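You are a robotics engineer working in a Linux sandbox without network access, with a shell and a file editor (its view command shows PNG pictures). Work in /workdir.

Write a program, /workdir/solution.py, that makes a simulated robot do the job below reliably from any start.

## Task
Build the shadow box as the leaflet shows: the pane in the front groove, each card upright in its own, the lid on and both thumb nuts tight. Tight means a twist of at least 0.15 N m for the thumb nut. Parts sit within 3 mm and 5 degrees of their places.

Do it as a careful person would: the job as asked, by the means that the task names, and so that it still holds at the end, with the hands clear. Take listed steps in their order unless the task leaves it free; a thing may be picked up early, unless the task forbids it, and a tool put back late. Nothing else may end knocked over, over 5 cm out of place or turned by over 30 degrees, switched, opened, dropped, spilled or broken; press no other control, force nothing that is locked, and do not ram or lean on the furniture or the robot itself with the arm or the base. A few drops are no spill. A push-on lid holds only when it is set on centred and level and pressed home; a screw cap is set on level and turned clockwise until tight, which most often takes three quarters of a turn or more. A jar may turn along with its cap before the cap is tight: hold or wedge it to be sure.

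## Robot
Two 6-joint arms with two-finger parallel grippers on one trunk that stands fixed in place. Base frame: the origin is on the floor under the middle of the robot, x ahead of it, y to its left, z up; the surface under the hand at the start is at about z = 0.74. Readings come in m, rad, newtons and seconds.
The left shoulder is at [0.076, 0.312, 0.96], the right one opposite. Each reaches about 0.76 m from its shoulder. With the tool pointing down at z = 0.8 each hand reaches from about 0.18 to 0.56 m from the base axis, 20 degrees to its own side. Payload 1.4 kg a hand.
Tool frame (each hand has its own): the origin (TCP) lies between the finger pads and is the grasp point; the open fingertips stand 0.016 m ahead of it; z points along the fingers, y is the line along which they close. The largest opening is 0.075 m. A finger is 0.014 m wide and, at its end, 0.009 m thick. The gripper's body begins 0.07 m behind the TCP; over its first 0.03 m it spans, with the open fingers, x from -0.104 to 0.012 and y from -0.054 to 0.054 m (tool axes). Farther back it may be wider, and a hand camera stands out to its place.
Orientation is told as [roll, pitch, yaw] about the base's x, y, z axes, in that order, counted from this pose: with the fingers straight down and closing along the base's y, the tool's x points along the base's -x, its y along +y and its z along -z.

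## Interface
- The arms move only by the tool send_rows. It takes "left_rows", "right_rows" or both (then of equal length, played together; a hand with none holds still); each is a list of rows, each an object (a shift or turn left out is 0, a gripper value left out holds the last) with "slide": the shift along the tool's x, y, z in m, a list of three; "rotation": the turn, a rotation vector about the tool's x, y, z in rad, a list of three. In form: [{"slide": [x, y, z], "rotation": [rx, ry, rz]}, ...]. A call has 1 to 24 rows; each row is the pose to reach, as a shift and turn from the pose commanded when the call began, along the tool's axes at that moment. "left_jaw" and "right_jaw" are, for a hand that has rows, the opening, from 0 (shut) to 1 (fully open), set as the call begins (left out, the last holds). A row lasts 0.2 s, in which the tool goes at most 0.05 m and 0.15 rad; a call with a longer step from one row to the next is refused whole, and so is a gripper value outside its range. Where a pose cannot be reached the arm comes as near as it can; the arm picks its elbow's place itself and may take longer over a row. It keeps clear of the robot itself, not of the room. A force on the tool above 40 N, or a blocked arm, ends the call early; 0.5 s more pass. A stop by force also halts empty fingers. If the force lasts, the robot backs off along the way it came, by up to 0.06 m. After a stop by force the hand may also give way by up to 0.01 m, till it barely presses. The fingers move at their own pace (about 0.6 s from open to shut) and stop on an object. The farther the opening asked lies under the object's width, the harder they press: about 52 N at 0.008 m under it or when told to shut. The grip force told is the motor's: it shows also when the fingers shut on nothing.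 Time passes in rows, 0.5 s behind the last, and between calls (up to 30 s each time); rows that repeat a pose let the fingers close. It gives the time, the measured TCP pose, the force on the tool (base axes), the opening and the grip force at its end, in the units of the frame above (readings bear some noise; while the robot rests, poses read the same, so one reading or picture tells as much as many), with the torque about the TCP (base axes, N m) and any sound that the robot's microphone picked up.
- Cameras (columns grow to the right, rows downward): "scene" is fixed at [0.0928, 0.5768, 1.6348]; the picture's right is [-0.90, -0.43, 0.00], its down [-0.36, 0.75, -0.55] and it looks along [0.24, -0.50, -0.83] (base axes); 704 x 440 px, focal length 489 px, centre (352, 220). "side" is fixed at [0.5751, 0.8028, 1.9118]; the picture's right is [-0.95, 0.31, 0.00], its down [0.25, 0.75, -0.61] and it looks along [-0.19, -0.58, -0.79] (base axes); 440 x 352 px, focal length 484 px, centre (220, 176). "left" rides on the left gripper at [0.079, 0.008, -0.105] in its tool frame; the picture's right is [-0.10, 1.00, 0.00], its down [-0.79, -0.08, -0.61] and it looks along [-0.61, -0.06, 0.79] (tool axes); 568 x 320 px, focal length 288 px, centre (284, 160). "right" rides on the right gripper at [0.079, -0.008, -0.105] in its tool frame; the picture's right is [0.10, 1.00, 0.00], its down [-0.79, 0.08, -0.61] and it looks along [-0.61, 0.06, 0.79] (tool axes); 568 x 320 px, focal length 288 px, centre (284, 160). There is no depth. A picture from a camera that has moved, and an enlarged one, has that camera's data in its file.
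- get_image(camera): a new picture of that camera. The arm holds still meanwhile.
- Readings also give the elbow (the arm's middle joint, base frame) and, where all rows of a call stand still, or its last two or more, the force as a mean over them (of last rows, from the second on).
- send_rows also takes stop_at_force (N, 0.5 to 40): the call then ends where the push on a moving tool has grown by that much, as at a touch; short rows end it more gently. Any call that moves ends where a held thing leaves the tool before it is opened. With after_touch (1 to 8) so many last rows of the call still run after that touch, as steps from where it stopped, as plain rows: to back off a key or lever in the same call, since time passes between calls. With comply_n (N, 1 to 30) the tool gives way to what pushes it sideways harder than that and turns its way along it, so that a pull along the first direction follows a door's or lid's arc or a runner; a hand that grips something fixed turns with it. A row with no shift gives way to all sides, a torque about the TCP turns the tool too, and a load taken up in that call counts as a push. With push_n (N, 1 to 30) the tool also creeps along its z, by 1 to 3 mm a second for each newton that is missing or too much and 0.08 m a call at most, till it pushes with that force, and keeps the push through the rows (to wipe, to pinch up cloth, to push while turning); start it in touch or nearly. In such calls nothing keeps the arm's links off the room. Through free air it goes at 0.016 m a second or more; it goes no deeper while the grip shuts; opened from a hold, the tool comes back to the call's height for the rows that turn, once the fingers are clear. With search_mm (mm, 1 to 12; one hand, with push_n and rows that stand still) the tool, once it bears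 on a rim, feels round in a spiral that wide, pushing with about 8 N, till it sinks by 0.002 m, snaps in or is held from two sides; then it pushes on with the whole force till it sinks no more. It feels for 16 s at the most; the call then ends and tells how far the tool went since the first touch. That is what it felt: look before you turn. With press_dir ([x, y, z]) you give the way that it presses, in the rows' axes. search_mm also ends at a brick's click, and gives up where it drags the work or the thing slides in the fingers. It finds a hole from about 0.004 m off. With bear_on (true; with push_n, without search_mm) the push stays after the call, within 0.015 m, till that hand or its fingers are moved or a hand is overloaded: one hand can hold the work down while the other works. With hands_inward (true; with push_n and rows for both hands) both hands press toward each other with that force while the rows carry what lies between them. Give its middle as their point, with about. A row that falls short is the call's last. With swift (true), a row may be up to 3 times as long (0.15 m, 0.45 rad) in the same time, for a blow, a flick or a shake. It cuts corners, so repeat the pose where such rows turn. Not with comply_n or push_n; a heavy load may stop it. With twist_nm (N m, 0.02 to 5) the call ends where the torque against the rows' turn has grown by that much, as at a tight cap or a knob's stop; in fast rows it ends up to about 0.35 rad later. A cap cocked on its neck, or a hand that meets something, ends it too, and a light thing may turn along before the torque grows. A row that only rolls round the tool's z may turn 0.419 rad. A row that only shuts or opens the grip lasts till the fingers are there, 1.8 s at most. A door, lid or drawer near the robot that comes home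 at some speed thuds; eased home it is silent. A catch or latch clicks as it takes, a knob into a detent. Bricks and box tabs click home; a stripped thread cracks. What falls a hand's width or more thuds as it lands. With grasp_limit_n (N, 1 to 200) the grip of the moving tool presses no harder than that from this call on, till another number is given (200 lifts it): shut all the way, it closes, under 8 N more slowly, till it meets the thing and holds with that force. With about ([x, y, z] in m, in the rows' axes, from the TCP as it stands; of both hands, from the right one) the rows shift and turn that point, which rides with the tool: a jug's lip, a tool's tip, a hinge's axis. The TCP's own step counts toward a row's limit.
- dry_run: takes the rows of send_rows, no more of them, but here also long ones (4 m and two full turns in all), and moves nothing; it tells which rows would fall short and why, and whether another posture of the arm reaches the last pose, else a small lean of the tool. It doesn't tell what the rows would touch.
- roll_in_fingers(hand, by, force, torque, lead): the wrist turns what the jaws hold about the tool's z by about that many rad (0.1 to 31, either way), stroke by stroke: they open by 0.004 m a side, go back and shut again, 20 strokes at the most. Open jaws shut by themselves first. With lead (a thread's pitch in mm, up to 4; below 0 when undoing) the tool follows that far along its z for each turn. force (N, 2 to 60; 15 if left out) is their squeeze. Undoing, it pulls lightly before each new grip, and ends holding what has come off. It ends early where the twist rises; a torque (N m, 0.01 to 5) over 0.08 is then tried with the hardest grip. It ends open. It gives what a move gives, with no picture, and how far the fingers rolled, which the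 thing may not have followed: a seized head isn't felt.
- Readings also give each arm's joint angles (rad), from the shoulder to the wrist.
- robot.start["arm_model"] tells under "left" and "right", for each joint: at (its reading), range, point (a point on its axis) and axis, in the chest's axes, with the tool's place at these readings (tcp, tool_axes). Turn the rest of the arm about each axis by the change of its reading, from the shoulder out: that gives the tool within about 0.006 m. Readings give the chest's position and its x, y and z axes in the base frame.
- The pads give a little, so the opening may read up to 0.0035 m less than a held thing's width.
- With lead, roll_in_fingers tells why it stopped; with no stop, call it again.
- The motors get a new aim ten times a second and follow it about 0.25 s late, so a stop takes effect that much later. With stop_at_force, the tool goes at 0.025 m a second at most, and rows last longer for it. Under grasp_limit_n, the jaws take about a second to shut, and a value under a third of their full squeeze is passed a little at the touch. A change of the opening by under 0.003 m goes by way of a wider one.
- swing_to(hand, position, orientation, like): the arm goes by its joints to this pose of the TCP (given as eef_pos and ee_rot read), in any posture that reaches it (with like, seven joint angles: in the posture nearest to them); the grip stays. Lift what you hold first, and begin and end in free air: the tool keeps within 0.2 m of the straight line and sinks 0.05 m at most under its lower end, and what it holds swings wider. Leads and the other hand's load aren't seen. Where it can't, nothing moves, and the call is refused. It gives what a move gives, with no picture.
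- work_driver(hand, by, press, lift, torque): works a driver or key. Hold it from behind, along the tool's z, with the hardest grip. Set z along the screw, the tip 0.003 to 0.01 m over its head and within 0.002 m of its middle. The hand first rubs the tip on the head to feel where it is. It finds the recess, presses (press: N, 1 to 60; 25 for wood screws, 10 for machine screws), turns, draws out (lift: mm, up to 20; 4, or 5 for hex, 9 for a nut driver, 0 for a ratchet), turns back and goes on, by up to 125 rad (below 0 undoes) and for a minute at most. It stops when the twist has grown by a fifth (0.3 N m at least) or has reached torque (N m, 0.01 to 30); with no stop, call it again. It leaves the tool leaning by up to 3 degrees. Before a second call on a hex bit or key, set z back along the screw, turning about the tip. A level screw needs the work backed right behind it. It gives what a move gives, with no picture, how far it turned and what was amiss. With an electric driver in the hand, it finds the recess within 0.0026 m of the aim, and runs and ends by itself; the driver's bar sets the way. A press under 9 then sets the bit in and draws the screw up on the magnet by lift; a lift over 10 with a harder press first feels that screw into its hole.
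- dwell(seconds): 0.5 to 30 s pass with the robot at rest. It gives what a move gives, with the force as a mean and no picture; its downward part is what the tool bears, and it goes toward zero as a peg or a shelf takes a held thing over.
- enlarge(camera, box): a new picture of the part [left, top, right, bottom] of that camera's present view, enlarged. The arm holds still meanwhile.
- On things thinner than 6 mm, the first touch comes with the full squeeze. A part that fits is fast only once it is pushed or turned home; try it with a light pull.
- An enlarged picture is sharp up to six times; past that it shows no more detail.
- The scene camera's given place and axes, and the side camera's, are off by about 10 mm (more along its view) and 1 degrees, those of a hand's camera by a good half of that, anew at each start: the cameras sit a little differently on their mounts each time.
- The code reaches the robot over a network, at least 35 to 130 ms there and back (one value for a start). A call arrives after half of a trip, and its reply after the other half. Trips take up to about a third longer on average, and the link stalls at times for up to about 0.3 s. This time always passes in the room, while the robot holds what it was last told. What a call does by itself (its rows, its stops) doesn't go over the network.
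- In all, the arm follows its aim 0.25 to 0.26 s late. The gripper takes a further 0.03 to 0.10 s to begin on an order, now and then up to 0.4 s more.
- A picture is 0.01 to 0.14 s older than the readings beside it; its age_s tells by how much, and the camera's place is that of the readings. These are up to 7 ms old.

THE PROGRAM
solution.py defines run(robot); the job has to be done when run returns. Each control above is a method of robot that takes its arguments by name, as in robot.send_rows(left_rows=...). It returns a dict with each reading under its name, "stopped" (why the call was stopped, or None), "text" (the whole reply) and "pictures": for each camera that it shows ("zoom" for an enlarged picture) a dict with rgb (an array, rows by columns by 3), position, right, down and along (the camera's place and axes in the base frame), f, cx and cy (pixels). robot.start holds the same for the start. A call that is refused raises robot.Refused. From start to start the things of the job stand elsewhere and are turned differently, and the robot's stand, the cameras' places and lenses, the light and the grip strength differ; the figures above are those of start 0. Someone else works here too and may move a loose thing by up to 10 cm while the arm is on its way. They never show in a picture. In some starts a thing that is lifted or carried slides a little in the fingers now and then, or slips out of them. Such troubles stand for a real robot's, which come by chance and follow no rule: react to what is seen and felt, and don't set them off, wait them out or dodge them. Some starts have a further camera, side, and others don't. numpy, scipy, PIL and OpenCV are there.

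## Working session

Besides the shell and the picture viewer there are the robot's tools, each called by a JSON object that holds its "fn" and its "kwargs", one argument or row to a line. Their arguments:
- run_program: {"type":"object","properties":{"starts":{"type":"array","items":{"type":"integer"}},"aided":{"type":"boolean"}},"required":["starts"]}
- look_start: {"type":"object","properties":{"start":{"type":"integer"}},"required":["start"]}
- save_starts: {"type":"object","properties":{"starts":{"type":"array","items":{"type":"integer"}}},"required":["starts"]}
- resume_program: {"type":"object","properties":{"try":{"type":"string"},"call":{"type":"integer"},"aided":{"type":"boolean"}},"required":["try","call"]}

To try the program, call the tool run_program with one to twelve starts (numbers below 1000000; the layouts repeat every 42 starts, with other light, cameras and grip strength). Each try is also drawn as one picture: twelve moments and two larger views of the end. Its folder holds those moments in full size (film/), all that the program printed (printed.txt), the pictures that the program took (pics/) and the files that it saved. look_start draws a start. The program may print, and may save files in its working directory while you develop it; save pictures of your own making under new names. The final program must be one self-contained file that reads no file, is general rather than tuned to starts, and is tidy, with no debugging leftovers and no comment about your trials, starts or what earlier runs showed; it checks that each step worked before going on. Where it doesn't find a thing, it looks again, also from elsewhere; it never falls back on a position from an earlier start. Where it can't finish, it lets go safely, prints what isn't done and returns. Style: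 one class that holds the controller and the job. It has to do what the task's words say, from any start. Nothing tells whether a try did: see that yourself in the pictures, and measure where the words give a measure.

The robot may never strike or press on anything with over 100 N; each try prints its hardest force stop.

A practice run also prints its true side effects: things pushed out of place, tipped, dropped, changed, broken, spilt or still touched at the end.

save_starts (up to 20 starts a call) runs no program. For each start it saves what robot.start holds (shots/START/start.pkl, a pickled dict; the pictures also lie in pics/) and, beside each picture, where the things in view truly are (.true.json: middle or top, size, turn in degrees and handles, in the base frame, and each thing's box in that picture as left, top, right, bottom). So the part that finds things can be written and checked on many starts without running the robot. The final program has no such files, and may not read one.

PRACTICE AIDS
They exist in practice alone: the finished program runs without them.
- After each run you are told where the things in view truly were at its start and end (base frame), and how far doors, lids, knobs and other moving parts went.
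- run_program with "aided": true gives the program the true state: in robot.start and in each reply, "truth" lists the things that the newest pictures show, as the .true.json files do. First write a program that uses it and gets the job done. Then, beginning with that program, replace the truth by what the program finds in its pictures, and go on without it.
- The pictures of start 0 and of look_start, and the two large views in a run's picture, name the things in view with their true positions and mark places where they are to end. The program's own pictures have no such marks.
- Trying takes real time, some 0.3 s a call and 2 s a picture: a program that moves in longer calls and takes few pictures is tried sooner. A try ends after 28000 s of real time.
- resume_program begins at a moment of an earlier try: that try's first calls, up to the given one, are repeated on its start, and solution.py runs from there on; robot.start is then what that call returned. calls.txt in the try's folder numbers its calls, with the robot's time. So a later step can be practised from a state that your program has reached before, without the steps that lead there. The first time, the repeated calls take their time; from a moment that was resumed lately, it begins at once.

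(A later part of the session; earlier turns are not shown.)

```bash
cd /workdir; cat src/c_shapes.py src/d_parts.py src/d_zgrips.py
```

```text
# ---------------------------------------------------------------- shapes (sizes in mm)

def block(xs, ys, zs):
    return grid(xs, ys, zs).astype(float)


def ring(radius, z, x=0.0, sides=24):
    angle = np.arange(sides) * 2 * np.pi / sides
    return np.c_[x + radius * np.cos(angle), radius * np.sin(angle), np.full(sides, z)]


def mirrored(solids):
    return solids + [np.asarray(solid) * [-1, 1, 1] for solid in solids]


def facets(corners):
    """Planes and edges (two ends, two face normals) of a convex solid."""
    hull = ConvexHull(corners)
    planes, face = np.unique(hull.equations.round(6) + 0.0, axis=0, return_inverse=True)
    face = face.ravel()
    edges = [(*hull.points[np.delete(hull.simplices[i], k)], planes[face[i], :3], planes[face[j], :3])
             for i, others in enumerate(hull.neighbors) for k, j in enumerate(others)
             if face[i] < face[j]]
    return planes, edges


def hole_rim(x, z, radius):
    rim = ring(radius, z, x, 12)
    return [(a, b, np.array([0.0, 0.0, 1.0]), ([x, 0, z] - (a + b) / 2) / radius)
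            for a, b in zip(rim, np.roll(rim, 1, 0))]


def spread_out(points, count):
    """So many of the points, each as far as can be from those before."""
    chosen, distance = [0], np.full(len(points), np.inf)
    while len(chosen) < count:
        distance = np.minimum(distance, np.linalg.norm(points - points[chosen[-1]], axis=1))
        chosen.append(distance.argmax())
    return points[chosen]


def balls_in(low, high):
    """Centres and radii of balls that fill a block."""
    radius = (high - low).min() / 2
    counts = 1 + np.ceil((high - low - 2.01 * radius) / max(1.4 * radius, 20 * MM)).astype(int)
    centres = grid(*[np.linspace(a + radius, b - radius, n) for a, b, n in zip(low, high, counts)])
    return np.c_[centres, np.full(len(centres), radius)]


def make_shape(solids, colour=None, rims=(), outside=(), spacing=4.0):
    """Convex solids, points along those edges that stand free, and points in and around them."""
    parts = [facets(solid) for solid in solids]
    shape = SimpleNamespace(colour=colour, opaque=colour is not None, solids=[solid * MM for solid in solids],
                            planes=[planes * [1, 1, 1, MM] for planes, _ in parts],
                            outside=np.reshape(outside, (-1, 3)) * MM)
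    shape.low, shape.high = np.vstack(shape.solids).min(0), np.vstack(shape.solids).max(0)
    shape.bounds = [(s.min(0), s.max(0)) for s in shape.solids] if len(solids) < 6 else [(shape.low, shape.high)]
    shape.balls = np.vstack([balls_in(*bounds) for bounds in shape.bounds])
    cloud = np.random.default_rng(0).uniform(shape.low, shape.high, (3000, 3))
    shape.inside = spread_out(cloud[depth_in(shape, cloud) > 0], 48)
    rows = []
    for is_rim, edges in ((0, [e for _, edges in parts for e in edges]), (1, rims)):
        for a, b, first, second in edges:
            length = np.linalg.norm(b - a)
            count = max(1, round(length / spacing))
            rows += [np.r_[(a + (b - a) * (k + 0.5) / count) * MM, (b - a) / length, first, second, is_rim]
                     for k in range(count)]
    rows = np.array(rows)
    points, first, second = rows[:, :3], rows[:, 6:9], rows[:, 9:12]
    inward = -(first + second) / np.linalg.norm(first + second, axis=1)[:, None]
    touching = sum(depth_in(shape, points + 0.2 * MM * (normal + 0.5 * inward)) > 0 for normal in (first, second))
    rows = rows[(touching == 0) | (rows[:, 12] == 1)]
    shape.points, shape.along, shape.first, shape.second = np.split(rows[:, :12], 4, axis=1)
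    shape.sharp = (shape.first * shape.second).sum(1) < 0.75
    return shape


def depth_in(shape, points):
    """How far inside the shape the points lie (below zero: outside)."""
    return np.max([-(points @ planes[:, :3].T + planes[:, 3]).max(-1) for planes in shape.planes], axis=0)


def hidden_by(shape, pose, eye, points):
    """Whether the shape lies between the eye and each point."""
    local = inverse(pose)
    eye, lines = apply(local, eye), (points - eye) @ local[:3, :3].T
    hidden = np.zeros(len(points), bool)
    for planes in shape.planes if shape.opaque else ():
        room = -(planes[:, :3] @ eye + planes[:, 3]) - 0.03 * MM
        rate = lines @ planes[:, :3].T
        with np.errstate(divide='ignore', invalid='ignore'):
            at = room / rate
        enter = np.where(rate < 0, at, 0).max(1)
        leave = np.where(rate >= 0, at, 1).min(1)
        hidden |= enter < np.minimum(leave, 1)
    return hidden


# ---------------------------------------------------------------- the parts and the hand

# A colour: hue and its leeway (degrees), least and most saturation, least and most brightness.
WOOD = (-54, 14, 0.21, 1.1, 0, 300)
PALE_WOOD = (-58, 17, 0.13, 0.65, 35, 300)
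BRASS = (-77, 11, 0.45, 1.3, 35, 300)
BLACK = (0, 200, -1, 0.2, -20, 120)
WHITE = (0, 200, -1, 0.1, 120, 300)
MAT = (136, 16, 0.11, 0.25, 60, 300)

# From the back groove to the front one: colour (none: clear), and the height of the part below its window.
SHEETS = {
    'backing': ((-82, 11, 0.45, 1.4, 25, 300), 100),
    'sky': ((119, 15, 0.27, 1.0, -20, 150), 100),
    'mountain': ((67, 22, 0.22, 1.0, 10, 300), 60),
    'hill': ((179, 15, 0.25, 1.2, 10, 300), 44),
    'village': ((-4, 18, 0.4, 2.5, 0, 300), 22),
    'fir': ((-154, 16, 0.14, 1.2, -20, 200), 18),
    'snow': ((0, 200, -1, 0.09, 100, 300), 16),
    'pane': (None, 100),
}
BOX_TOP, BOX_FLOOR, STUD_X, STUD_TOP = 119.0, 18.0, 80.0, 136.0
LID_THICK, LID_TOP, NUT_HIGH, SHEET_HIGH, HOLDER_BASE = 6.0, 26.0, 14.0, 100.0, 6.0
GROOVES = 42.0 - 12.0 * np.arange(8)
SLOTS = np.array([-72.0, -24.0, 24.0, 72.0])
IN_SLOTS = shift(0, SLOTS * MM, HOLDER_BASE * MM)
HOLDERS = {'village holder': ('village', 'snow', 'mountain', 'backing'), 'pane holder': ('pane', 'fir', 'hill', 'sky')}
NUTS = ('first nut', 'second nut')
STEPS = (*SHEETS, 'lid', *NUTS)


def box_shape():
    half = [np.vstack([block((71, 89), (-56, 56), (BOX_FLOOR, BOX_TOP - 5)), block((73.5, 89), (-56, 56), (BOX_TOP,))])]
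    for near, far in zip(np.r_[GROOVES + 2, -56], np.r_[50.3, GROOVES - 2]):
        half.append(np.vstack([block((64.7, 71), (near, far), (BOX_FLOOR, BOX_TOP - 5)),
                               block((64.7, 73.5), (near + 2.55, far - 2.55), (BOX_TOP,))]))
    return make_shape(mirrored(half) + [block((-89, 89), (-56, 56), (2, BOX_FLOOR)),
                                        block((-73.5, 73.5), (50.3, 56), (BOX_FLOOR, BOX_TOP)),
                                        block((-64.7, 64.7), (-56, -50.2), (BOX_FLOOR, 24.4))], WOOD)


def studs_shape():
    stud = np.vstack([ring(3, BOX_TOP, STUD_X, 12), ring(3, STUD_TOP - 1, STUD_X, 12), ring(2, STUD_TOP, STUD_X, 12)])
    return make_shape(mirrored([stud]), BRASS, spacing=3.0)


def lid_shape():
    bars = mirrored([block((66, 89), (-56, 56), (0, LID_THICK))])
    bars += [block((-66, 66), (48.2 * side, 56 * side), (0, LID_THICK)) for side in (-1, 1)]
    around = np.vstack([grid((-100, 100), (-30, 0, 30), (0,)), grid((-60, -20, 20, 60), (-68, 68), (0,)),
                        grid((-50, -35, 35, 50), (-30, -10, 10, 30), (3,))])
    return make_shape(bars + [block((-8, 8), (-46.7, 46.7), (LID_THICK, LID_TOP))], WOOD,
                      hole_rim(STUD_X, LID_THICK, 4) + hole_rim(-STUD_X, LID_THICK, 4), around)


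def holder_shape():
    rails = [block((-45, 45), (y + 2 * side, y + 8 * side), (HOLDER_BASE, 28)) for y in SLOTS for side in (-1, 1)]
    return make_shape([block((-45, 45), (-90, 90), (0, HOLDER_BASE))] + rails, PALE_WOOD)


def nut_shape():
    return make_shape([np.vstack([ring(13, 0), ring(13, NUT_HIGH)])], BRASS, outside=ring(26, 7, sides=40))


def sheet_shape(colour, foot):
    thick = (-1.5, 1.5)
    if foot == SHEET_HIGH:
        return make_shape([block((-70, 70), thick, (0, SHEET_HIGH))], colour, spacing=3.0)
    bars = mirrored([block((60, 70), thick, (0, SHEET_HIGH))])
    return make_shape(bars + [block((-60, 60), thick, z) for z in ((0, foot), (90, SHEET_HIGH))], colour, spacing=3.0)


def leaflet_shape():
    mat = np.vstack([grid(np.linspace(-190, 190, 10), (-15, -35), (0,)), grid((-235, 235), (-15, 0), (0,))])
    return make_shape([np.vstack([block((-210, 210), (0, 3), (0,)), block((-210, 210), (96, 99), (265,))])],
                      WHITE, outside=mat, spacing=10.0)


def finger_shape(side):
    cuts = [block(x, (0, side * thick), (z,)) for z, x, thick in (
        (15, (-5.9, 6.2), 2.6), (-14.1, (-27.1, 8.3), 6.2), (-30, (-36.6, 9), 12), (-50, (-50.6, 9.9), 19.4),
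        (-57, (-69, 10.3), 21.5), (-70, (-100, 11), 21.5))]
    return make_shape([np.vstack(pair) for pair in zip(cuts, cuts[1:])], BLACK, spacing=2.0)


SHAPES = {name: sheet_shape(*look) for name, look in SHEETS.items()}
SHAPES.update(box=box_shape(), studs=studs_shape(), lid=lid_shape(), holder=holder_shape(), nut=nut_shape(),
              leaflet=leaflet_shape())
FINGERS = {side: finger_shape(side) for side in (-1, 1)}
# Blocks round the rest of the arm, each with the link that carries it (forearm, wrist, tool).
ARM = [(link, make_shape([block(*sides)], BLACK, spacing=100.0)) for link, sides in (
    (0, ((-90, 20), (-42, 42), (-40, 250))), (1, ((-100, 45), (-42, 42), (-45, 110))),
    (2, ((-104, 12), (-58, 58), (-100, -67))), (2, ((-82, -6), (-38, 38), (-166, -100))),
    (2, ((0, 105), (-22, 22), (-136, -92))))]
FINGER_BALLS = {side: np.c_[spread_out(shape.points, 20), np.full(20, 3 * MM)] for side, shape in FINGERS.items()}


def fingers(opening):
    return [(shape, shift(y=side * opening / 2)) for side, shape in FINGERS.items()]


def arm_parts(hand, joints, opening):
    links = link_poses(hand, joints)
    return [(shape, links[link]) for link, shape in ARM] + [(shape, links[2] @ at) for shape, at in fingers(opening)]


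# ---------------------------------------------------------------- grips and seats

WIDEST, FINGERTIP = 75 * MM, 16 * MM


def pinches(walls, top, depth, spots, tilts):
    """Tool poses that pinch the top of walls which run along their x, each with how awkward it is."""
    wall, spot, flip, tilt = grid(range(len(walls)), np.array(spots) * MM, (0, np.pi), np.array(tilts) * DEG).T
    tips = walls[wall.astype(int)] @ shift(spot, 0, (top - depth) * MM) @ turn(z=flip) @ DOWN @ turn(y=tilt)
    return tips @ shift(z=-FINGERTIP), 20 * spot ** 2 + 0.17 * tilt ** 2


def make_kind(grips, widths, opening, seats=None, moves=None):
    """How a kind of thing is gripped, what the jaws then read, its seats in the box and its moves there."""
    return SimpleNamespace(grips=grips[0], awkward=grips[1], widths=np.array(widths) * MM, opening=opening * MM,
                           seats=seats, moves=moves)


SHEET_DEPTH, SHEET_DROP, SHEET_HOVER = 14.0, 17.0, 122.0
TILTS = (-42, -30, -20, -10, 0, 12)
BOX_BLOCK = SAME, SHAPES['box'].low, SHAPES['box'].high + [0, 0, (STUD_TOP - BOX_TOP) * MM]
BOX_WALLS = np.array([shift(y=53 * MM), *(FACINGS @ shift(77 * MM) @ turn(z=np.pi / 2))])
ROLLS = turn(z=np.arange(0, 360, 20) * DEG)
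ON_STUDS = shift(np.array([[-STUD_X], [STUD_X]]) * MM, 0, (BOX_TOP + LID_THICK) * MM)
KINDS = {name: make_kind(pinches(SAME[None], SHEET_HIGH, SHEET_DEPTH, (-50, -25, 0, 25, 50), TILTS), (0.9, 4.5), 34,
                         shift(0, groove * MM, BOX_FLOOR * MM) @ FACINGS, shift(z=np.array([SHEET_DROP, SHEET_HOVER]) * MM))
         for name, groove in zip(SHEETS, GROOVES)}
KINDS.update({name: make_kind((ROLLS @ shift(z=3 * MM + FINGERTIP) @ DOWN, np.zeros(len(ROLLS))), (21, 28), 50,
                              (ON_STUDS @ ROLLS).reshape(-1, 4, 4), np.array([*turn(z=np.array([-0.6, 0.6])), shift(z=0.03)]))
              for name in NUTS})
KINDS.update({name: make_kind(pinches(IN_SLOTS[:3], SHEET_HIGH, 20, (-30, 0, 30), TILTS), (0.9, 4.5), 34) for name in HOLDERS})
KINDS.update(box=make_kind(pinches(BOX_WALLS, BOX_TOP, 25, (-35, 0, 35), TILTS), (3, 27), 50),
             lid=make_kind(pinches(turn(z=np.pi / 2)[None], LID_TOP, 16, (0,), TILTS), (12, 18), 44,
                           shift(z=BOX_TOP * MM) @ FACINGS, shift(z=np.array([0, 0.035]))))
```

```bash
cd /workdir; cat src/e_vision.py src/f_space.py
```

```text
# ---------------------------------------------------------------- pictures

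def chroma(rgb):
    logs = np.log(np.asarray(rgb, np.float32) + 12)
    return logs[..., 0] - logs[..., 1], logs[..., 2] - logs[..., 1]


def white_balance(picture):
    """Channel gains that make the robot's dark parts grey."""
    rgb = cv2.blur(np.asarray(picture['rgb'], np.float32), (5, 5)).reshape(-1, 3)
    dark = rgb[(rgb.mean(1) > 25) & (rgb.mean(1) < 75) & (np.hypot(*chroma(rgb)) < 0.25)]
    return np.float32(np.median(dark[:, 1:2] / dark, axis=0)) if len(dark) > 100 else np.ones(3, np.float32)


def likeness(colour, rgb):
    """From 0 to 1: how well pixels suit a colour. An overexposed pixel may be further off in hue."""
    if colour is None:
        return np.ones(rgb.shape[:-1], np.float32)
    hue, leeway, palest, deepest, darkest, brightest = colour
    red, blue = chroma(rgb)
    off = abs(wrap(np.degrees(np.arctan2(blue, red)) - hue, 360))
    depth, level, glare = np.hypot(red, blue), rgb.mean(-1), np.clip(rgb.max(-1) - 220, 0, 25)
    room = [(leeway + glare - off) / 6, (depth - palest * (1 - glare / 80)) / 0.05, (deepest - depth) / 0.05,
            (level - darkest) / 20, (brightest - level) / 20]
    return np.clip(np.min(room, axis=0) + 0.5, 0, 1)


def camera_pose(picture):
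    pose = shift(*picture['position'])
    pose[:3, :3] = Rotation.from_matrix(np.array([picture['right'], picture['down'], picture['along']]).T).as_matrix()
    return pose


def make_view(picture, pose, gains):
    """A picture with its lens, its camera's pose, and the things that may block its sight."""
    image = cv2.GaussianBlur(np.asarray(picture['rgb'], np.float32) * gains, (0, 0), 0.7)
    return SimpleNamespace(image=image, pose=pose, f=picture['f'], blockers=[], size=np.array(image.shape[1::-1]),
                           layers={}, centre=np.array([picture['cx'], picture['cy']]) - 0.5)


def project(view, points):
    local = apply(inverse(view.pose), points)
    return local[..., :2] / np.maximum(local[..., 2:], 0.005) * view.f + view.centre


def rays(view, pixels):
    return np.c_[(pixels - view.centre) / view.f, np.ones(len(pixels))] @ view.pose[:3, :3].T


def in_frame(view, pixels, border=2):
    return ((pixels > border) & (pixels < view.size - 1 - border)).all(-1)


def sample(image, pixels):
    pixels = np.float32(pixels)
    return cv2.remap(image, pixels[..., 0], pixels[..., 1], cv2.INTER_LINEAR, borderMode=cv2.BORDER_REPLICATE)


def covered(view, things):
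    """One where the opaque ones of these (shape, pose) lie in the picture, zero elsewhere."""
    mask = np.zeros(view.image.shape[:2], np.float32)
    for shape, pose in things:
        for solid in shape.solids if shape.opaque else ():
            if (apply(inverse(view.pose) @ pose, solid)[:, 2] > 0.005).all():
                cv2.fillConvexPoly(mask, cv2.convexHull(np.int32(project(view, apply(pose, solid)).round())), 1)
    return mask


def colour_score(views, parts, poses, probes=48):
    """From 0 to 1 for each pose: how well the parts' colours fill their outlines and stay within them."""
    parts = [part for part in parts if part[0].opaque]
    within, around = np.zeros((2, len(poses), 2))
    for view in views:
        sight = 1 - covered(view, view.blockers)
        blur = 3 * MM * view.f / np.linalg.norm(poses[:, :3, 3].mean(0) - view.pose[:3, 3])
        cameras = np.float32((inverse(view.pose) @ poses)[:, :3])
        for shape, offset in parts:
            if shape.colour not in view.layers:
                view.layers[shape.colour] = cv2.GaussianBlur(likeness(shape.colour, view.image), (0, 0), blur)
            layers = np.pad(np.dstack([view.layers[shape.colour] * sight, sight]), ((1, 1), (1, 1), (0, 0)))
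            points = apply(offset, np.vstack([shape.inside[:probes], shape.outside[::48 // probes]]))
            for batch in (slice(first, first + 20000) for first in range(0, len(poses), 20000)):
                local = cameras[batch] @ np.float32(np.c_[points, np.ones(len(points))].T)
                pixels = local[:, :2] * (view.f / np.maximum(local[:, 2:], 0.005)) + np.float32(view.centre[:, None] + 1)
                found = sample(layers, pixels.swapaxes(1, 2))
                within[batch] += found[:, :probes].sum(1)
                around[batch] += found[:, probes:].sum(1)
    return within[:, 0] / (within[:, 1] + 0.4 * probes * len(parts) + 1e-9) * (1 - around[:, 0] / (around[:, 1] + 1))


def likely_poses(views, parts, poses, count):
    """The poses with the best colour scores; no two alike."""
    if len(poses) > 4000:
        poses = poses[np.argsort(-colour_score(views, parts, poses, 8))[:max(4000, len(poses) // 25)]]
    score, best = colour_score(views, parts, poses), []
    while len(best) < count and score.max() > 0:
        best.append(poses[score.argmax()])
        near = np.linalg.norm(poses[:, :3, 3] - best[-1][:3, 3], axis=1) < 20 * MM
        score[near & (poses[:, :3, 0] @ best[-1][:3, 0] > 0.94)] = -1
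    return best


def visible_edges(view, shape, pose, blockers, rough=False, limit=600):
    """The shape's edge points that the view shows (rough: on its silhouette), with their outward normals."""
    eye = view.pose[:3, 3]
    sight = apply(inverse(pose), eye) - shape.points
    faces = [(normals * sight).sum(1) > 0 for normals in (shape.first, shape.second)]
    outline = faces[0] != faces[1]
    index = np.flatnonzero(outline | (faces[0] & shape.sharp))
    index = index[in_frame(view, project(view, apply(pose, shape.points[index])))]
    points = shape.points[index]
    pixels = project(view, apply(pose, points))
    tangent = project(view, apply(pose, points + MM * shape.along[index])) - pixels
    normal = tangent[:, ::-1] * [1, -1] / np.maximum(np.linalg.norm(tangent, axis=1), 1e-9)[:, None]
    outward = project(view, apply(pose, points + MM * (shape.first + shape.second)[index])) - pixels
    normal *= np.where((outward * normal).sum(1) < 0, -1, 1)[:, None]
    column, row = np.clip(pixels + 2.5 * normal, 0, view.size - 1).round().astype(int).T
    border = outline[index] & (covered(view, [(shape, pose)])[row, column] == 0)
    keep = np.flatnonzero(border | (not rough))
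    for other, where in blockers:
        keep = keep[~hidden_by(other, where, eye, apply(pose, points[keep]))]
    if len(keep) > limit:
        keep = keep[np.linspace(0, len(keep) - 1, limit).astype(int)]
    return SimpleNamespace(points=points[keep], pixels=pixels[keep], normal=normal[keep], border=border[keep],
                           outline=outline[index][keep], length=np.linalg.norm(tangent[keep], axis=1))


def edge_candidates(view, shape, edges, reach):
    """For each edge point, offsets along its normal and how clear an edge of the shape lies there."""
    offsets = np.arange(-reach - 2.5, reach + 2.6, 0.5)
    line = edges.pixels[:, None] + offsets[None, :, None] * edges.normal[:, None]
    tangent = (edges.normal[:, ::-1] * [1, -1])[:, None]
    colours = sum(sample(view.image, line + k * tangent) for k in (-2, -1, 0, 1, 2)) / 5
    level = np.sqrt(colours[:, 1:-1].mean(-1) + 20) / 11
    slope = np.linalg.norm(colours[:, 2:] - colours[:, :-2], axis=-1) / level
    before, peak, after = slope[:, 3:-5], slope[:, 4:-4], slope[:, 5:-3]
    offsets = offsets[5:-5] + 0.25 * np.clip((before - after) / np.minimum(before + after - 2 * peak, -1e-6), -1, 1)
    alike = likeness(shape.colour, colours)
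    inner, outer = np.maximum(alike[:, :-10], alike[:, 2:-8]), alike[:, 10:]
    suits = np.where(edges.outline[:, None], inner, np.minimum(inner, outer))
    if shape.colour is not None:
        suits = np.where(edges.border[:, None], inner * (1 - 0.75 * np.minimum(outer, alike[:, 8:-2])), suits)
    clear = np.clip((peak - 1.5) / 5, 0, 1) * (peak > before) * (peak >= after) * suits
    return offsets, clear * (1 + 0.25 * np.log1p(peak / 10))


def fit(views, parts, pose, sigma, reaches=(6, 4, 3, 2), prior=None):
    """Moves the pose of a rigid group of (shape, offset) till its edges lie on those in the views.

    sigma: how far it may stray from the prior, along and about its own axes. reaches: how far
    edges are sought in each round, in pixels. Gives the pose, the share of the visible edge
    points that are matched, their number, and the pose's spread.
    """
    prior = pose if prior is None else prior
    stiffness = np.diag(1 / np.square(sigma))
    for reach in reaches:
        sets, placed = [], [(shape, pose @ offset) for shape, offset in parts]
        for view, (shape, offset) in itertools.product(views, parts):
            edges = visible_edges(view, shape, pose @ offset, view.blockers + placed, reach > 3)
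            if len(edges.points) > 3:
                edges.points = apply(offset, edges.points)
                sets.append((view, edges, *edge_candidates(view, shape, edges, reach)))
        if not sets:
            return SimpleNamespace(pose=pose, share=0.0, count=0, spread=np.asarray(sigma))
        for width in (0.7 * reach, 0.45 * reach, 0.3 * reach):
            normal_matrix, pull, matched = stiffness.copy(), stiffness @ step_between(pose, prior), []
            for view, edges, offsets, clear in sets:
                local = apply(inverse(view.pose) @ pose, edges.points)
                moved = ((project(view, apply(pose, edges.points)) - edges.pixels) * edges.normal).sum(1)
                miss = offsets - moved[:, None]
                merit = clear / (1 + np.square(miss / width)) ** 2
                best = merit.argmax(1)[:, None]
                weight, error = (np.take_along_axis(a, best, 1)[:, 0] for a in (merit, miss))
                slope = np.c_[edges.normal, -(edges.normal * local[:, :2]).sum(1) / local[:, 2]] * view.f / local[:, 2:]
                slope = slope @ view.pose[:3, :3].T @ pose[:3, :3]
                rows = np.c_[slope, np.cross(edges.points, slope)]
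                weight = weight / (2.0 * width) ** 2
                normal_matrix += rows.T @ (rows * weight[:, None])
                pull += rows.T @ (error * weight)
                matched.append((np.minimum(clear, 1) * np.exp(-0.5 * np.square(miss / 0.8))).max(1))
            pose = pose @ step_pose(np.linalg.solve(normal_matrix, pull))
    matched = np.concatenate(matched)
    return SimpleNamespace(pose=pose, share=matched.mean(), count=matched.sum(),
                           spread=np.sqrt(np.diag(np.linalg.inv(normal_matrix))))


def trusted(found):
    return found.share > 0.3 and found.count > 15


# ---------------------------------------------------------------- free space

def slab(xs, ys, zs):
    return SAME, *np.array([xs, ys, zs]).T


def blocks_of(things):
    return [(pose, low, high) for shape, pose in things for low, high in shape.bounds]


def padded(blocks):
    return [(pose, low - 0.015, high + 0.015) for pose, low, high in blocks]


def moved_balls(pose, balls):
    centres = apply(pose, balls[:, :3])
    return np.concatenate([centres, np.broadcast_to(balls[:, 3:], centres.shape[:-1] + (1,))], -1)


def clearance(balls, blocks):
    """For each set of balls, the least distance to the blocks (below zero: inside one); 0.1 m at most."""
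    least, balls = np.full(balls.shape[:-2], 0.1), np.float32(balls)
    for pose, low, high in blocks:
        local = (balls[..., :3] - np.float32(apply(pose, (low + high) / 2))) @ np.float32(pose[:3, :3])
        x, y, z = np.moveaxis(abs(local) - np.float32(high - low) / 2, -1, 0)
        outside = np.sqrt(np.maximum(x, 0) ** 2 + np.maximum(y, 0) ** 2 + np.maximum(z, 0) ** 2)
        least = np.minimum(least, (outside + np.minimum(np.maximum(np.maximum(x, y), z), 0) - balls[..., 3]).min(-1))
    return least


def arm_balls(hand, joints, opening, load=()):
    links = link_poses(hand, joints)
    sets = [(links[link], shape.balls) for link, shape in ARM]
    sets += [(links[2] @ shift(y=side * opening / 2), balls) for side, balls in FINGER_BALLS.items()]
    sets += [(links[2] @ offset, shape.balls) for shape, offset in load]
    return np.concatenate([moved_balls(*pair) for pair in sets], -2)


JOINT_LEVERS = np.array([0.45, 0.5, 0.4, 0.27, 0.2, 0.14])
DETOURS = grid((0,), (0, -0.12, -0.26, -0.5), (-0.2, 0, 0.25), (-0.25, 0, 0.2), (0,), (0,))


def joint_line(start, goal, step):
    return np.linspace(start, goal, 2 + int(np.linalg.norm((goal - start) * JOINT_LEVERS) / step))


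def find_route(start, goal, space, wanted=0.03):
    """Corners of a short way through joint space that keeps its distance; space gives that distance."""
    vias = np.vstack([end + DETOURS for end in (start, goal, (start + goal) / 2)])
    vias = vias[((vias > JOINT_LOW + 0.05) & (vias < JOINT_HIGH - 0.05)).all(1)]
    nodes = np.vstack([start, goal, vias[space(vias) > 0.4 * wanted]])
    cost = np.linalg.norm((nodes[:, None] - nodes) * JOINT_LEVERS, axis=-1) + 0.03
    tried = set()
    while True:
        before, corners = dijkstra(cost, indices=0, return_predecessors=True)[1], [1]
        while corners[0]:
            corners.insert(0, before[corners[0]])
        fresh = [leg for leg in zip(corners, corners[1:]) if leg not in tried]
        if not fresh:
            return nodes[corners]
        for leg in fresh:
            room = space(joint_line(*nodes[list(leg)], 0.012))
            cost[leg] += 0.03 * np.sum(np.maximum(1 - room / wanted, 0) ** 2 + 30 * (room < 0))
            tried.add(leg)
```

```bash
cd /workdir; cat src/g_motion.py src/h_sight.py
```

```text
# ---------------------------------------------------------------- the controller and the job

EASY, AMPLE = 0.12, 0.25
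LIFT = shift(z=np.array([0, 0.032]))
UPRIGHT = np.array([30 * MM, 30 * MM, 3 * MM, 0.8 * DEG, 0.8 * DEG, 10 * DEG])
BETWEEN_HANDS = np.array([3 * MM] * 3 + [1 * DEG] * 3)
IN_FINGERS = np.array([6 * MM, 0.4 * MM, 6 * MM, 0.7 * DEG, 6 * DEG, 0.7 * DEG])
ANY_WAY = np.array([20 * MM] * 3 + [5 * DEG] * 3)
# Where a hand looks over the table from: ahead, to its own side (m), its lean backward and its turn inward (degrees).
OVERVIEWS = ((0.2, 0.2, 7, 0), (0.36, 0.2, -3, 0), (0.28, 0.3, 0, 70), (0.3, 0.12, 0, -60), (0.2, 0.1, 3, 0))


class Stuck(Exception):
    """A step that cannot be done."""


class ShadowBoxBuilder:
    def __init__(self, robot):
        self.robot = robot
        self.now = robot.start
        self.offsets = {hand: np.zeros(6) for hand in SIDE}
        self.aim = {hand: self.joints(hand) for hand in SIDE}
        self.sag = {hand: np.zeros(6) for hand in SIDE}
        self.gains = {name: white_balance(picture) for name, picture in robot.start['pictures'].items()}
        self.mount = {hand: inverse(self.tool(hand)) @ camera_pose(robot.start['pictures'][hand]) for hand in SIDE}
        self.things, self.homes, self.table_edge = {}, {}, None
        self.room = [slab((-1, 2), (-2, 2), (0, TABLE)), slab((-0.2, 0.135), (-0.43, 0.43), (0, 0.895)),
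                     slab((-0.2, 0.0), (-0.06, 0.06), (0, 2))]
        self.unseen = [slab((0, 2), (-2, 2), (0, 0.89)), slab((0.61, 2), (-2, 2), (0, 1.03)),
                       slab((-1, 2), (-2, -0.44), (0, 2))]

    # ------------------------------------------------------------ where things are

    def put(self, name, pose, on=None, shape=None):
        """Notes a thing's pose, and the thing or hand that it rides on."""
        shape = shape or (self.things[name].shape if name in self.things else SHAPES[name])
        self.things[name] = SimpleNamespace(shape=shape, on=on, offset=inverse(self.pose(on)) @ pose)

    def pose(self, name):
        if name is None:
            return SAME
        if name in SIDE:
            return self.tool(name)
        return self.pose(self.things[name].on) @ self.things[name].offset

    def family(self, name):
        """A thing and all that rides on it."""
        riders = [rider for other, thing in self.things.items() if thing.on == name for rider in self.family(other)]
        return riders if name in SIDE else [name] + riders

    def parts(self, name):
        back = inverse(self.pose(name))
        return [(self.things[part].shape, back @ self.pose(part)) for part in self.family(name)]

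    def placed(self, without=()):
        return [(thing.shape, self.pose(name)) for name, thing in self.things.items() if name not in without]

    def obstacles(self, without=()):
        """Blocks round the room and the things, but for those named."""
        blocks = self.room + self.unseen + blocks_of(self.placed([*without, 'leaflet']))
        if 'leaflet' in self.things:
            board = self.pose('leaflet') @ turn(x=-20 * DEG)
            blocks.append((board, np.array([-0.28, -0.01, 0]), np.array([0.28, 0.2, 0.29])))
        return blocks

    # ------------------------------------------------------------ moving

    def joints(self, hand):
        return np.delete(self.now[hand + '_joint angles'], 2) + self.offsets[hand]

    def tool(self, hand):
        return link_poses(hand, self.joints(hand))[2]

    def opening(self, hand):
        return max(self.now[hand + '_grip_width'], 0.0)

    def arm(self, hand):
        return arm_parts(hand, self.joints(hand), self.opening(hand))

    def reach(self, hand, tools):
        """Joint angles for tool poses, and the room that the motors have left there."""
        joints, room = joints_for(hand, tools)
        motors = joints - self.offsets[hand]
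        return joints, np.minimum(room + 0.05, np.minimum(motors - JOINT_LOW, JOINT_HIGH - motors).min(-1))

    def space(self, hand, opening=None, without=(), also=()):
        """A function that tells the clearance of this arm and its load at given joint angles."""
        blocks = self.obstacles([*without, *self.family(hand)]) + list(also)
        blocks += padded(blocks_of(self.arm(OTHER[hand])))
        opening, load = self.opening(hand) if opening is None else opening, self.parts(hand)
        return lambda joints: clearance(arm_balls(hand, joints, opening, load), blocks)

    def resume(self, hand, reply):
        """Takes up the readings after a call that leaves the arm commanded to where it is."""
        self.now = reply
        self.aim[hand] = self.joints(hand) - self.offsets[hand]

    def play(self, hand, path, opening=None, **options):
        """Commands the arm along motor angles, one row for each. False if it was stopped."""
        motors = np.clip(path, JOINT_LOW + 0.004, JOINT_HIGH - 0.004)
        if opening is not None:
            options[hand + '_jaw'] = float(np.clip(opening / WIDEST, 0, 1))
        for first in range(0, len(motors), 24):
            origin = link_poses(hand, self.aim[hand])[2]
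            steps = [step_between(origin, pose) for pose in link_poses(hand, motors[first:first + 24])[2]]
            options[hand + '_rows'] = [{'slide': s[:3].tolist(), 'rotation': s[3:].tolist()} for s in steps]
            self.now = self.robot.send_rows(**options)
            if self.now['stopped'] or 'out of reach' in self.now['text']:
                self.resume(hand, self.now)
                return False
            self.aim[hand] = motors[first:first + 24][-1]
        self.sag[hand] += 0.35 * (self.aim[hand] + self.offsets[hand] - self.joints(hand) - self.sag[hand])
        return True

    def paced(self, hand, path, step):
        """Motor angles that take the soft arm along a dense path in joint space, in rows no longer than the step."""
        path = path - self.offsets[hand] + self.sag[hand]
        path += np.linspace(1, 0, len(path))[:, None] ** 2 * (self.aim[hand] - path[0])
        tools = link_poses(hand, path)[2]
        moves = inverse(tools[:-1]) @ tools[1:]
        lengths = np.maximum(np.linalg.norm(moves[:, :3, 3], axis=1) / step,
                             Rotation.from_matrix(moves[:, :3, :3]).magnitude() / min(0.125, 5 * step))
        way = np.r_[0, np.cumsum(lengths + 1e-9)]
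        marks = np.linspace(0, way[-1], 1 + int(np.ceil(way[-1])))[1:]
        return np.array([np.interp(marks, way, column) for column in path.T]).T

    def slide(self, hand, goal, step=0.015, **options):
        """Moves the tool straight to the goal."""
        path = joints_for(hand, along(self.tool(hand), goal, np.linspace(0, 1, 30)))[0]
        return self.play(hand, self.paced(hand, path, step), **options)

    def settle(self, hand, goal, within=1.5 * MM):
        """Corrects the aim till the soft arm rests at the goal."""
        for _ in range(4):
            distance, angle = gap(self.tool(hand), goal)
            if distance < within and angle < 7 * within:
                break
            if not self.slide(hand, goal):
                return False
        return True

    def travel(self, hand, goal, opening=None, step=0.035):
        """Takes the arm through free space to the tool pose."""
        joints, room = self.reach(hand, goal)
        if room < -0.05:
            raise Stuck(f'the {hand} arm cannot reach where it has to go')
        for _ in range(3):
            corners = find_route(self.joints(hand), joints, self.space(hand, max(opening or 0, self.opening(hand))))
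            path = np.vstack([joint_line(a, b, 0.004) for a, b in zip(corners, corners[1:])])
            if self.play(hand, self.paced(hand, path, step), opening) or self.now['stopped'] is None:
                return
            if 'left the tool' in self.now['stopped']:
                return
            self.rise(hand, 0.03)
        raise Stuck(f'the {hand} arm is blocked on its way')

    def raised(self, hand, tool, height):
        """The tool pose lifted straight up, as far toward that height as the arm reaches."""
        goals = shift(z=np.linspace(0, height, 25)) @ tool
        room = self.reach(hand, goals)[1]
        return goals[np.flatnonzero(room >= min(0.06, room[0]))[-1]]

    def rise(self, hand, height, **options):
        return self.slide(hand, self.raised(hand, self.tool(hand), height), **options)

    def set_jaws(self, hand, opening, **options):
        self.play(hand, [self.aim[hand]] * 3, opening, **options)

    def rest(self, hand):
        self.travel(hand, shift(0.25, -0.29 * SIDE[hand], 1.0) @ DOWN, None if self.family(hand) else WIDEST)

    # ------------------------------------------------------------ seeing

    def look(self, hand, around=None):
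        """A view from the hand's camera, enlarged to just show the points, if any are given."""
        pose, lens = self.tool(hand) @ self.mount[hand], self.robot.start['pictures'][hand]
        size, scale = np.array(lens['rgb'].shape[1::-1]), 1.0
        if around is not None:
            whole = SimpleNamespace(pose=pose, f=lens['f'], centre=np.array([lens['cx'], lens['cy']]))
            pixels = np.clip(project(whole, around), 0, size)
            scale = max(((np.ptp(pixels, axis=0) + 24) / size).max(), 0.2)
        if scale > 0.85:
            reply = self.robot.get_image(camera=hand)
        else:
            corner = np.clip((pixels.min(0) + pixels.max(0) - size * scale) / 2, 0, size * (1 - scale))
            reply = self.robot.enlarge(camera=hand, box=np.r_[corner, corner + size * scale].tolist())
        view = make_view(*reply['pictures'].values(), pose, self.gains[hand])
        view.hand, view.motors, view.opening = hand, self.joints(hand) - self.offsets[hand], self.opening(hand)
        view.arms = [self.arm(hand)[2]] + self.arm(hand)[-2:] + self.arm(OTHER[hand])
        view.blockers = view.arms
        return view

    def corners(self, *names):
        return np.vstack([apply(self.pose(name), np.vstack(self.things[name].shape.solids)) for name in names])

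    def find(self, name, views, guesses, sigma=UPRIGHT, tries=3, parts=None):
        """The best fit of a thing and its riders to the views, begun at the likeliest of the guesses."""
        known = name in self.things or name in SIDE
        parts = parts or self.parts(name)
        for view in views:
            view.blockers = view.arms + self.placed(self.family(name))
        starts = (likely_poses(views, parts, guesses, tries) if tries else []) + ([self.pose(name)] if known else [])
        if not starts:
            return SimpleNamespace(pose=guesses[0], share=0.0, count=0)
        pixel = np.median([np.linalg.norm(starts[0][:3, 3] - view.pose[:3, 3]) / view.f for view in views])
        first = np.clip((20 if sigma is ANY_WAY else 8) * MM / pixel, 6, 24)
        reaches = (*np.geomspace(first, 4, 3 + (first > 12)).round(), 3, 2)
        parts = [part for part in parts if part[0].opaque] or parts
        fits = [fit(views, parts, start, sigma, reaches, level(start) if sigma is UPRIGHT else start) for start in starts]
        return max(fits, key=lambda found: found.count * found.share)

    def viewpoints(self, hand, target, opening=WIDEST, also=(), wanted=0.04):
        """Free and reachable poses from which the hand's camera sees the point just past the fingers."""
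        bearing, slant, distance, roll = grid(np.arange(0, 360, 15) * DEG, np.arange(12, 63, 10) * DEG,
                                              (0.25, 0.31, 0.38, 0.46), np.arange(-30, 31, 15) * DEG).T
        sight = turn(z=bearing + np.pi / 2) @ turn(x=np.pi - slant)
        cameras = shift(*target) @ sight @ shift(z=-distance) @ turn(z=roll) @ turn(x=-14 * DEG)
        tools = cameras @ inverse(self.mount[hand])
        joints, room = self.reach(hand, tools)
        good = np.flatnonzero((room > 0.1) & (tools[:, 2, 2] < -0.7) & (abs(joints[:, 0] - 0.3) < 1.0))
        free = self.space(hand, opening, also=also)(joints[good])
        good = good[free >= min(wanted, free.max(initial=0.015))]
        if not len(good):
            raise Stuck(f'the {hand} camera finds no place to look from')
        return SimpleNamespace(tools=tools[good], joints=joints[good], sight=sight[good, :3, 2], distance=distance[good])

    def look_from(self, hand, tool, around=None):
        self.travel(hand, tool, None if self.family(hand) else WIDEST)
        self.play(hand, [self.aim[hand]])
        return self.look(hand, around)

    def overview(self, hand, place):
        x, y, lean, inward = place
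        return self.look_from(hand, standing(x, -y * SIDE[hand], inward * DEG * SIDE[hand], 1.0) @ DOWN @ turn(y=lean * DEG))

    def table_poses(self, step=8 * MM, turns=np.arange(0, 360, 10) * DEG):
        return standing(*grid(np.arange(0.14, 0.66, step), np.arange(-0.54, 0.38, step), turns).T)

    def poses_near(self, pose, radius, step, turns):
        x, y, yaw = grid(*[np.arange(-radius, radius + step / 2, step)] * 2, turns).T
        return shift(x, y) @ pose @ turn(z=yaw)

    # ------------------------------------------------------------ calibration and survey

    def calibrate_mount(self, hand, views):
        """Finds how the camera sits on the hand from where it shows the open fingers."""
        own = [SimpleNamespace(**{**vars(view), 'pose': self.mount[hand], 'blockers': [(ARM[2][1], SAME)]})
               for view in views if view.hand == hand]
        parts = fingers(own[0].opening)
        start = likely_poses(own, parts, shift(*grid(*[np.arange(-15, 16, 2) * MM] * 3).T), 1)[0]
        found = fit(own, parts, start, [10 * MM] * 3 + [0.15 * DEG] * 3, (14, 9, 6, 4, 4), SAME)
        if found.share < 0.3:
            raise Stuck(f'the {hand} camera does not show the fingers')
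        self.mount[hand] = inverse(found.pose) @ self.mount[hand]

    def aim_views(self, views):
        """Gives views the camera poses that follow from the calibration."""
        for view in views:
            joints = view.motors + self.offsets[view.hand]
            view.pose = link_poses(view.hand, joints)[2] @ self.mount[view.hand]
            view.arms = view.arms[3:]
            own = arm_parts(view.hand, joints, view.opening)
            view.arms = [own[2]] + own[-2:] + view.arms

    def calibrate_joints(self, views, radius):
        """Finds each joint's offset, and the box, such that all views agree on where the box stands."""
        box, corners = self.pose('box'), grid((-0.089, 0.089), (-0.056, 0.056), (0, BOX_TOP * MM))
        guesses = self.poses_near(box, radius, radius / 8, np.arange(-8, 9, 4) * DEG)
        fits = [(view, self.find('box', [view], guesses, ANY_WAY, 2)) for view in views]
        seen = [(view, project(view, apply(found.pose, corners))) for view, found in fits
                if found.share > 0.42 and found.count > 60]
        prior = np.r_[np.tile([0.8, 0.6, 0.6, 1.6, 1.5, 2.5], 2) * DEG, np.tile([0.6 * MM] * 3 + [0.25 * DEG] * 3, 2)]

        def unpack(x):
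            offsets, mounts = (x[:24] * prior).reshape(2, 2, 6)
            return (dict(zip(SIDE, offsets)), {hand: self.mount[hand] @ step_pose(m) for hand, m in zip(SIDE, mounts)},
                    box @ standing(x[24] * MM, x[25] * MM, x[26] * DEG, 0))

        def misses(x):
            offsets, mounts, pose = unpack(x)
            errors = []
            for view, pixels in seen:
                camera = link_poses(view.hand, view.motors + offsets[view.hand])[2] @ mounts[view.hand]
                errors.append(project(SimpleNamespace(pose=camera, f=view.f, centre=view.centre),
                                      apply(pose, corners)) - pixels)
            return np.reshape(errors, (-1, 16))

        x, weights = np.zeros(27), np.ones(len(seen))
        for scale in (8, 4, 2, 1.5):
            x = least_squares(lambda y: np.r_[(misses(y) * weights[:, None]).ravel(), y[:24], y[24:] / 50], x).x
            errors = np.sqrt(np.mean(misses(x) ** 2, axis=1))
            weights = 1 / (1 + (errors / scale) ** 2)
        self.offsets, self.mount, box = unpack(x)
        self.put('box', box)
        self.aim_views(views)
        return [view for (view, _), error in zip(seen, errors) if error < 2]

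    def find_box(self, views):
        """A first idea of where the box stands, before the arms are calibrated."""
        parts = [(SHAPES['box'], SAME), (SHAPES['studs'], SAME)]
        best = (0, None)
        for guess in likely_poses(views, parts[:1], self.table_poses(12 * MM, np.arange(0, 360, 15) * DEG), 6):
            near = self.poses_near(guess, 0.04, 8 * MM, np.arange(-10, 11, 5) * DEG)
            fits = [self.find('box', [view], near, ANY_WAY, 1, parts) for view in views]
            found = max(fits, key=lambda f: f.count * f.share ** 2)
            if found.share > 0.45:
                best = max(best, (sum(f.count * f.share ** 2 for f in fits), found.pose), key=lambda pair: pair[0])
        if best[1] is not None:
            self.put('box', level(best[1]))
            self.put('studs', self.pose('box'), 'box')

    def calibrate(self):
        """Looks at the box from many postures of each arm. Gives the views."""
        views = [self.overview(hand, OVERVIEWS[0]) for hand in SIDE]
        for place in OVERVIEWS[1:]:
            views += [self.overview(hand, place) for hand in SIDE]
            for hand in SIDE:
                self.calibrate_mount(hand, views)
            self.aim_views(views)
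            self.find_box(views)
            if 'box' in self.things:
                break
        else:
            raise Stuck('the box was not found')
        for _ in range(3):
            for hand in SIDE:
                self.rest(OTHER[hand])
                options = self.viewpoints(hand, apply(self.pose('box'), [0, 0, 0.07]))
                features = np.c_[options.joints * [1, 1, 1, 1, 1.5, 0.6], options.sight]
                chosen = spread_out(np.c_[features, 1e-9 * np.arange(len(features))], 6)[1:, -1] * 1e9
                for index in sorted(chosen.round().astype(int), key=lambda k: options.joints[k, 5]):
                    views.append(self.look_from(hand, options.tools[index]))
            self.calibrate_joints(views, 0.048)
            agreeing = [view.hand for view in self.calibrate_joints(views, 0.008)]
            if min(agreeing.count(hand) for hand in SIDE) >= 4:
                return views
        raise Stuck('the arms could not be calibrated on the box')

    def mat_edge(self, views, strips):
        """The index of the last of these rows of points that lies on the mat."""
        mat, seen = np.zeros(len(strips)), np.full(len(strips), 3.0)
        for view in views:
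            pixels = project(view, strips)
            sight = in_frame(view, pixels) * (1 - sample(covered(view, view.arms + self.placed()), pixels))
            mat += (likeness(MAT, sample(view.image, pixels)) * sight).sum(1)
            seen += sight.sum(1)
        return np.argmax(np.cumsum(mat / seen - 0.25))

    def find_room(self, views):
        """Finds the table's near edge, the wall beyond the mat's right edge, and the leaflet."""
        xs, ys = np.arange(0.28, 0.05, -0.01), np.arange(-0.38, -0.8, -0.01)
        across = grid(xs, np.arange(-0.35, 0.25, 0.02), (TABLE,)).reshape(len(xs), -1, 3)
        lengthwise = grid(np.arange(0.25, 0.56, 0.02), ys, (TABLE,)).reshape(-1, len(ys), 3).swapaxes(0, 1)
        self.table_edge = xs[self.mat_edge(views, across)]
        self.unseen = [slab((-1, 2), (-2, min(ys[self.mat_edge(views, lengthwise)] - 0.02, -0.44)), (0, 2))]
        guesses = grid(np.arange(0.54, 0.8, 0.008), np.arange(-0.35, 0.3, 0.015), np.arange(-105, -74, 3) * DEG)
        leaflet = likely_poses(views, [(SHAPES['leaflet'], SAME)], standing(*guesses.T), 1)
        if leaflet:
            self.put('leaflet', leaflet[0])
        else:
            self.unseen.append(slab((0.68, 2), (-2, 2), (0, 1.03)))

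    def seek(self, name, views):
        """Seeks a loose thing all over the table, clear of those already found."""
        shape, sheets = SHAPES[name.split()[-1]], HOLDERS.get(name, ())
        parts = [(shape, SAME)] + [(SHAPES[sheet], slot) for sheet, slot in zip(sheets, IN_SLOTS)]
        if name in NUTS:
            guesses = self.table_poses(4 * MM, (0,))
        else:
            guesses = self.table_poses(turns=np.arange(0, 180 if name == 'lid' else 360, 9) * DEG)
        taken = blocks_of(self.placed(self.family(name)))
        guesses = guesses[clearance(moved_balls(guesses, np.array([[0, 0, 0.003, 0.004]])), taken) > 0]
        found = self.find(name, views, guesses, parts=parts)
        if not trusted(found) or colour_score(views, parts, found.pose[None])[0] < 0.2:
            return False
        self.put(name, found.pose, shape=shape)
        self.homes[name] = level(found.pose)
        for sheet, slot in zip(sheets, IN_SLOTS):
            self.put(sheet, found.pose @ slot, name)
        return True

    def survey(self):
        """Calibrates the arms and finds everything."""
        views, missing = self.calibrate(), [*HOLDERS, 'lid', *NUTS]
        fresh = views[:4]
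        for place in (*OVERVIEWS[2:], None):
            missing = [name for name in missing if not self.seek(name, views if name in NUTS else fresh)]
            if not missing:
                return self.find_room(views)
            if place:
                views += [self.overview(hand, place) for hand in SIDE]
                fresh += views[-2:]
        raise Stuck('not found: ' + ', '.join(missing))
```

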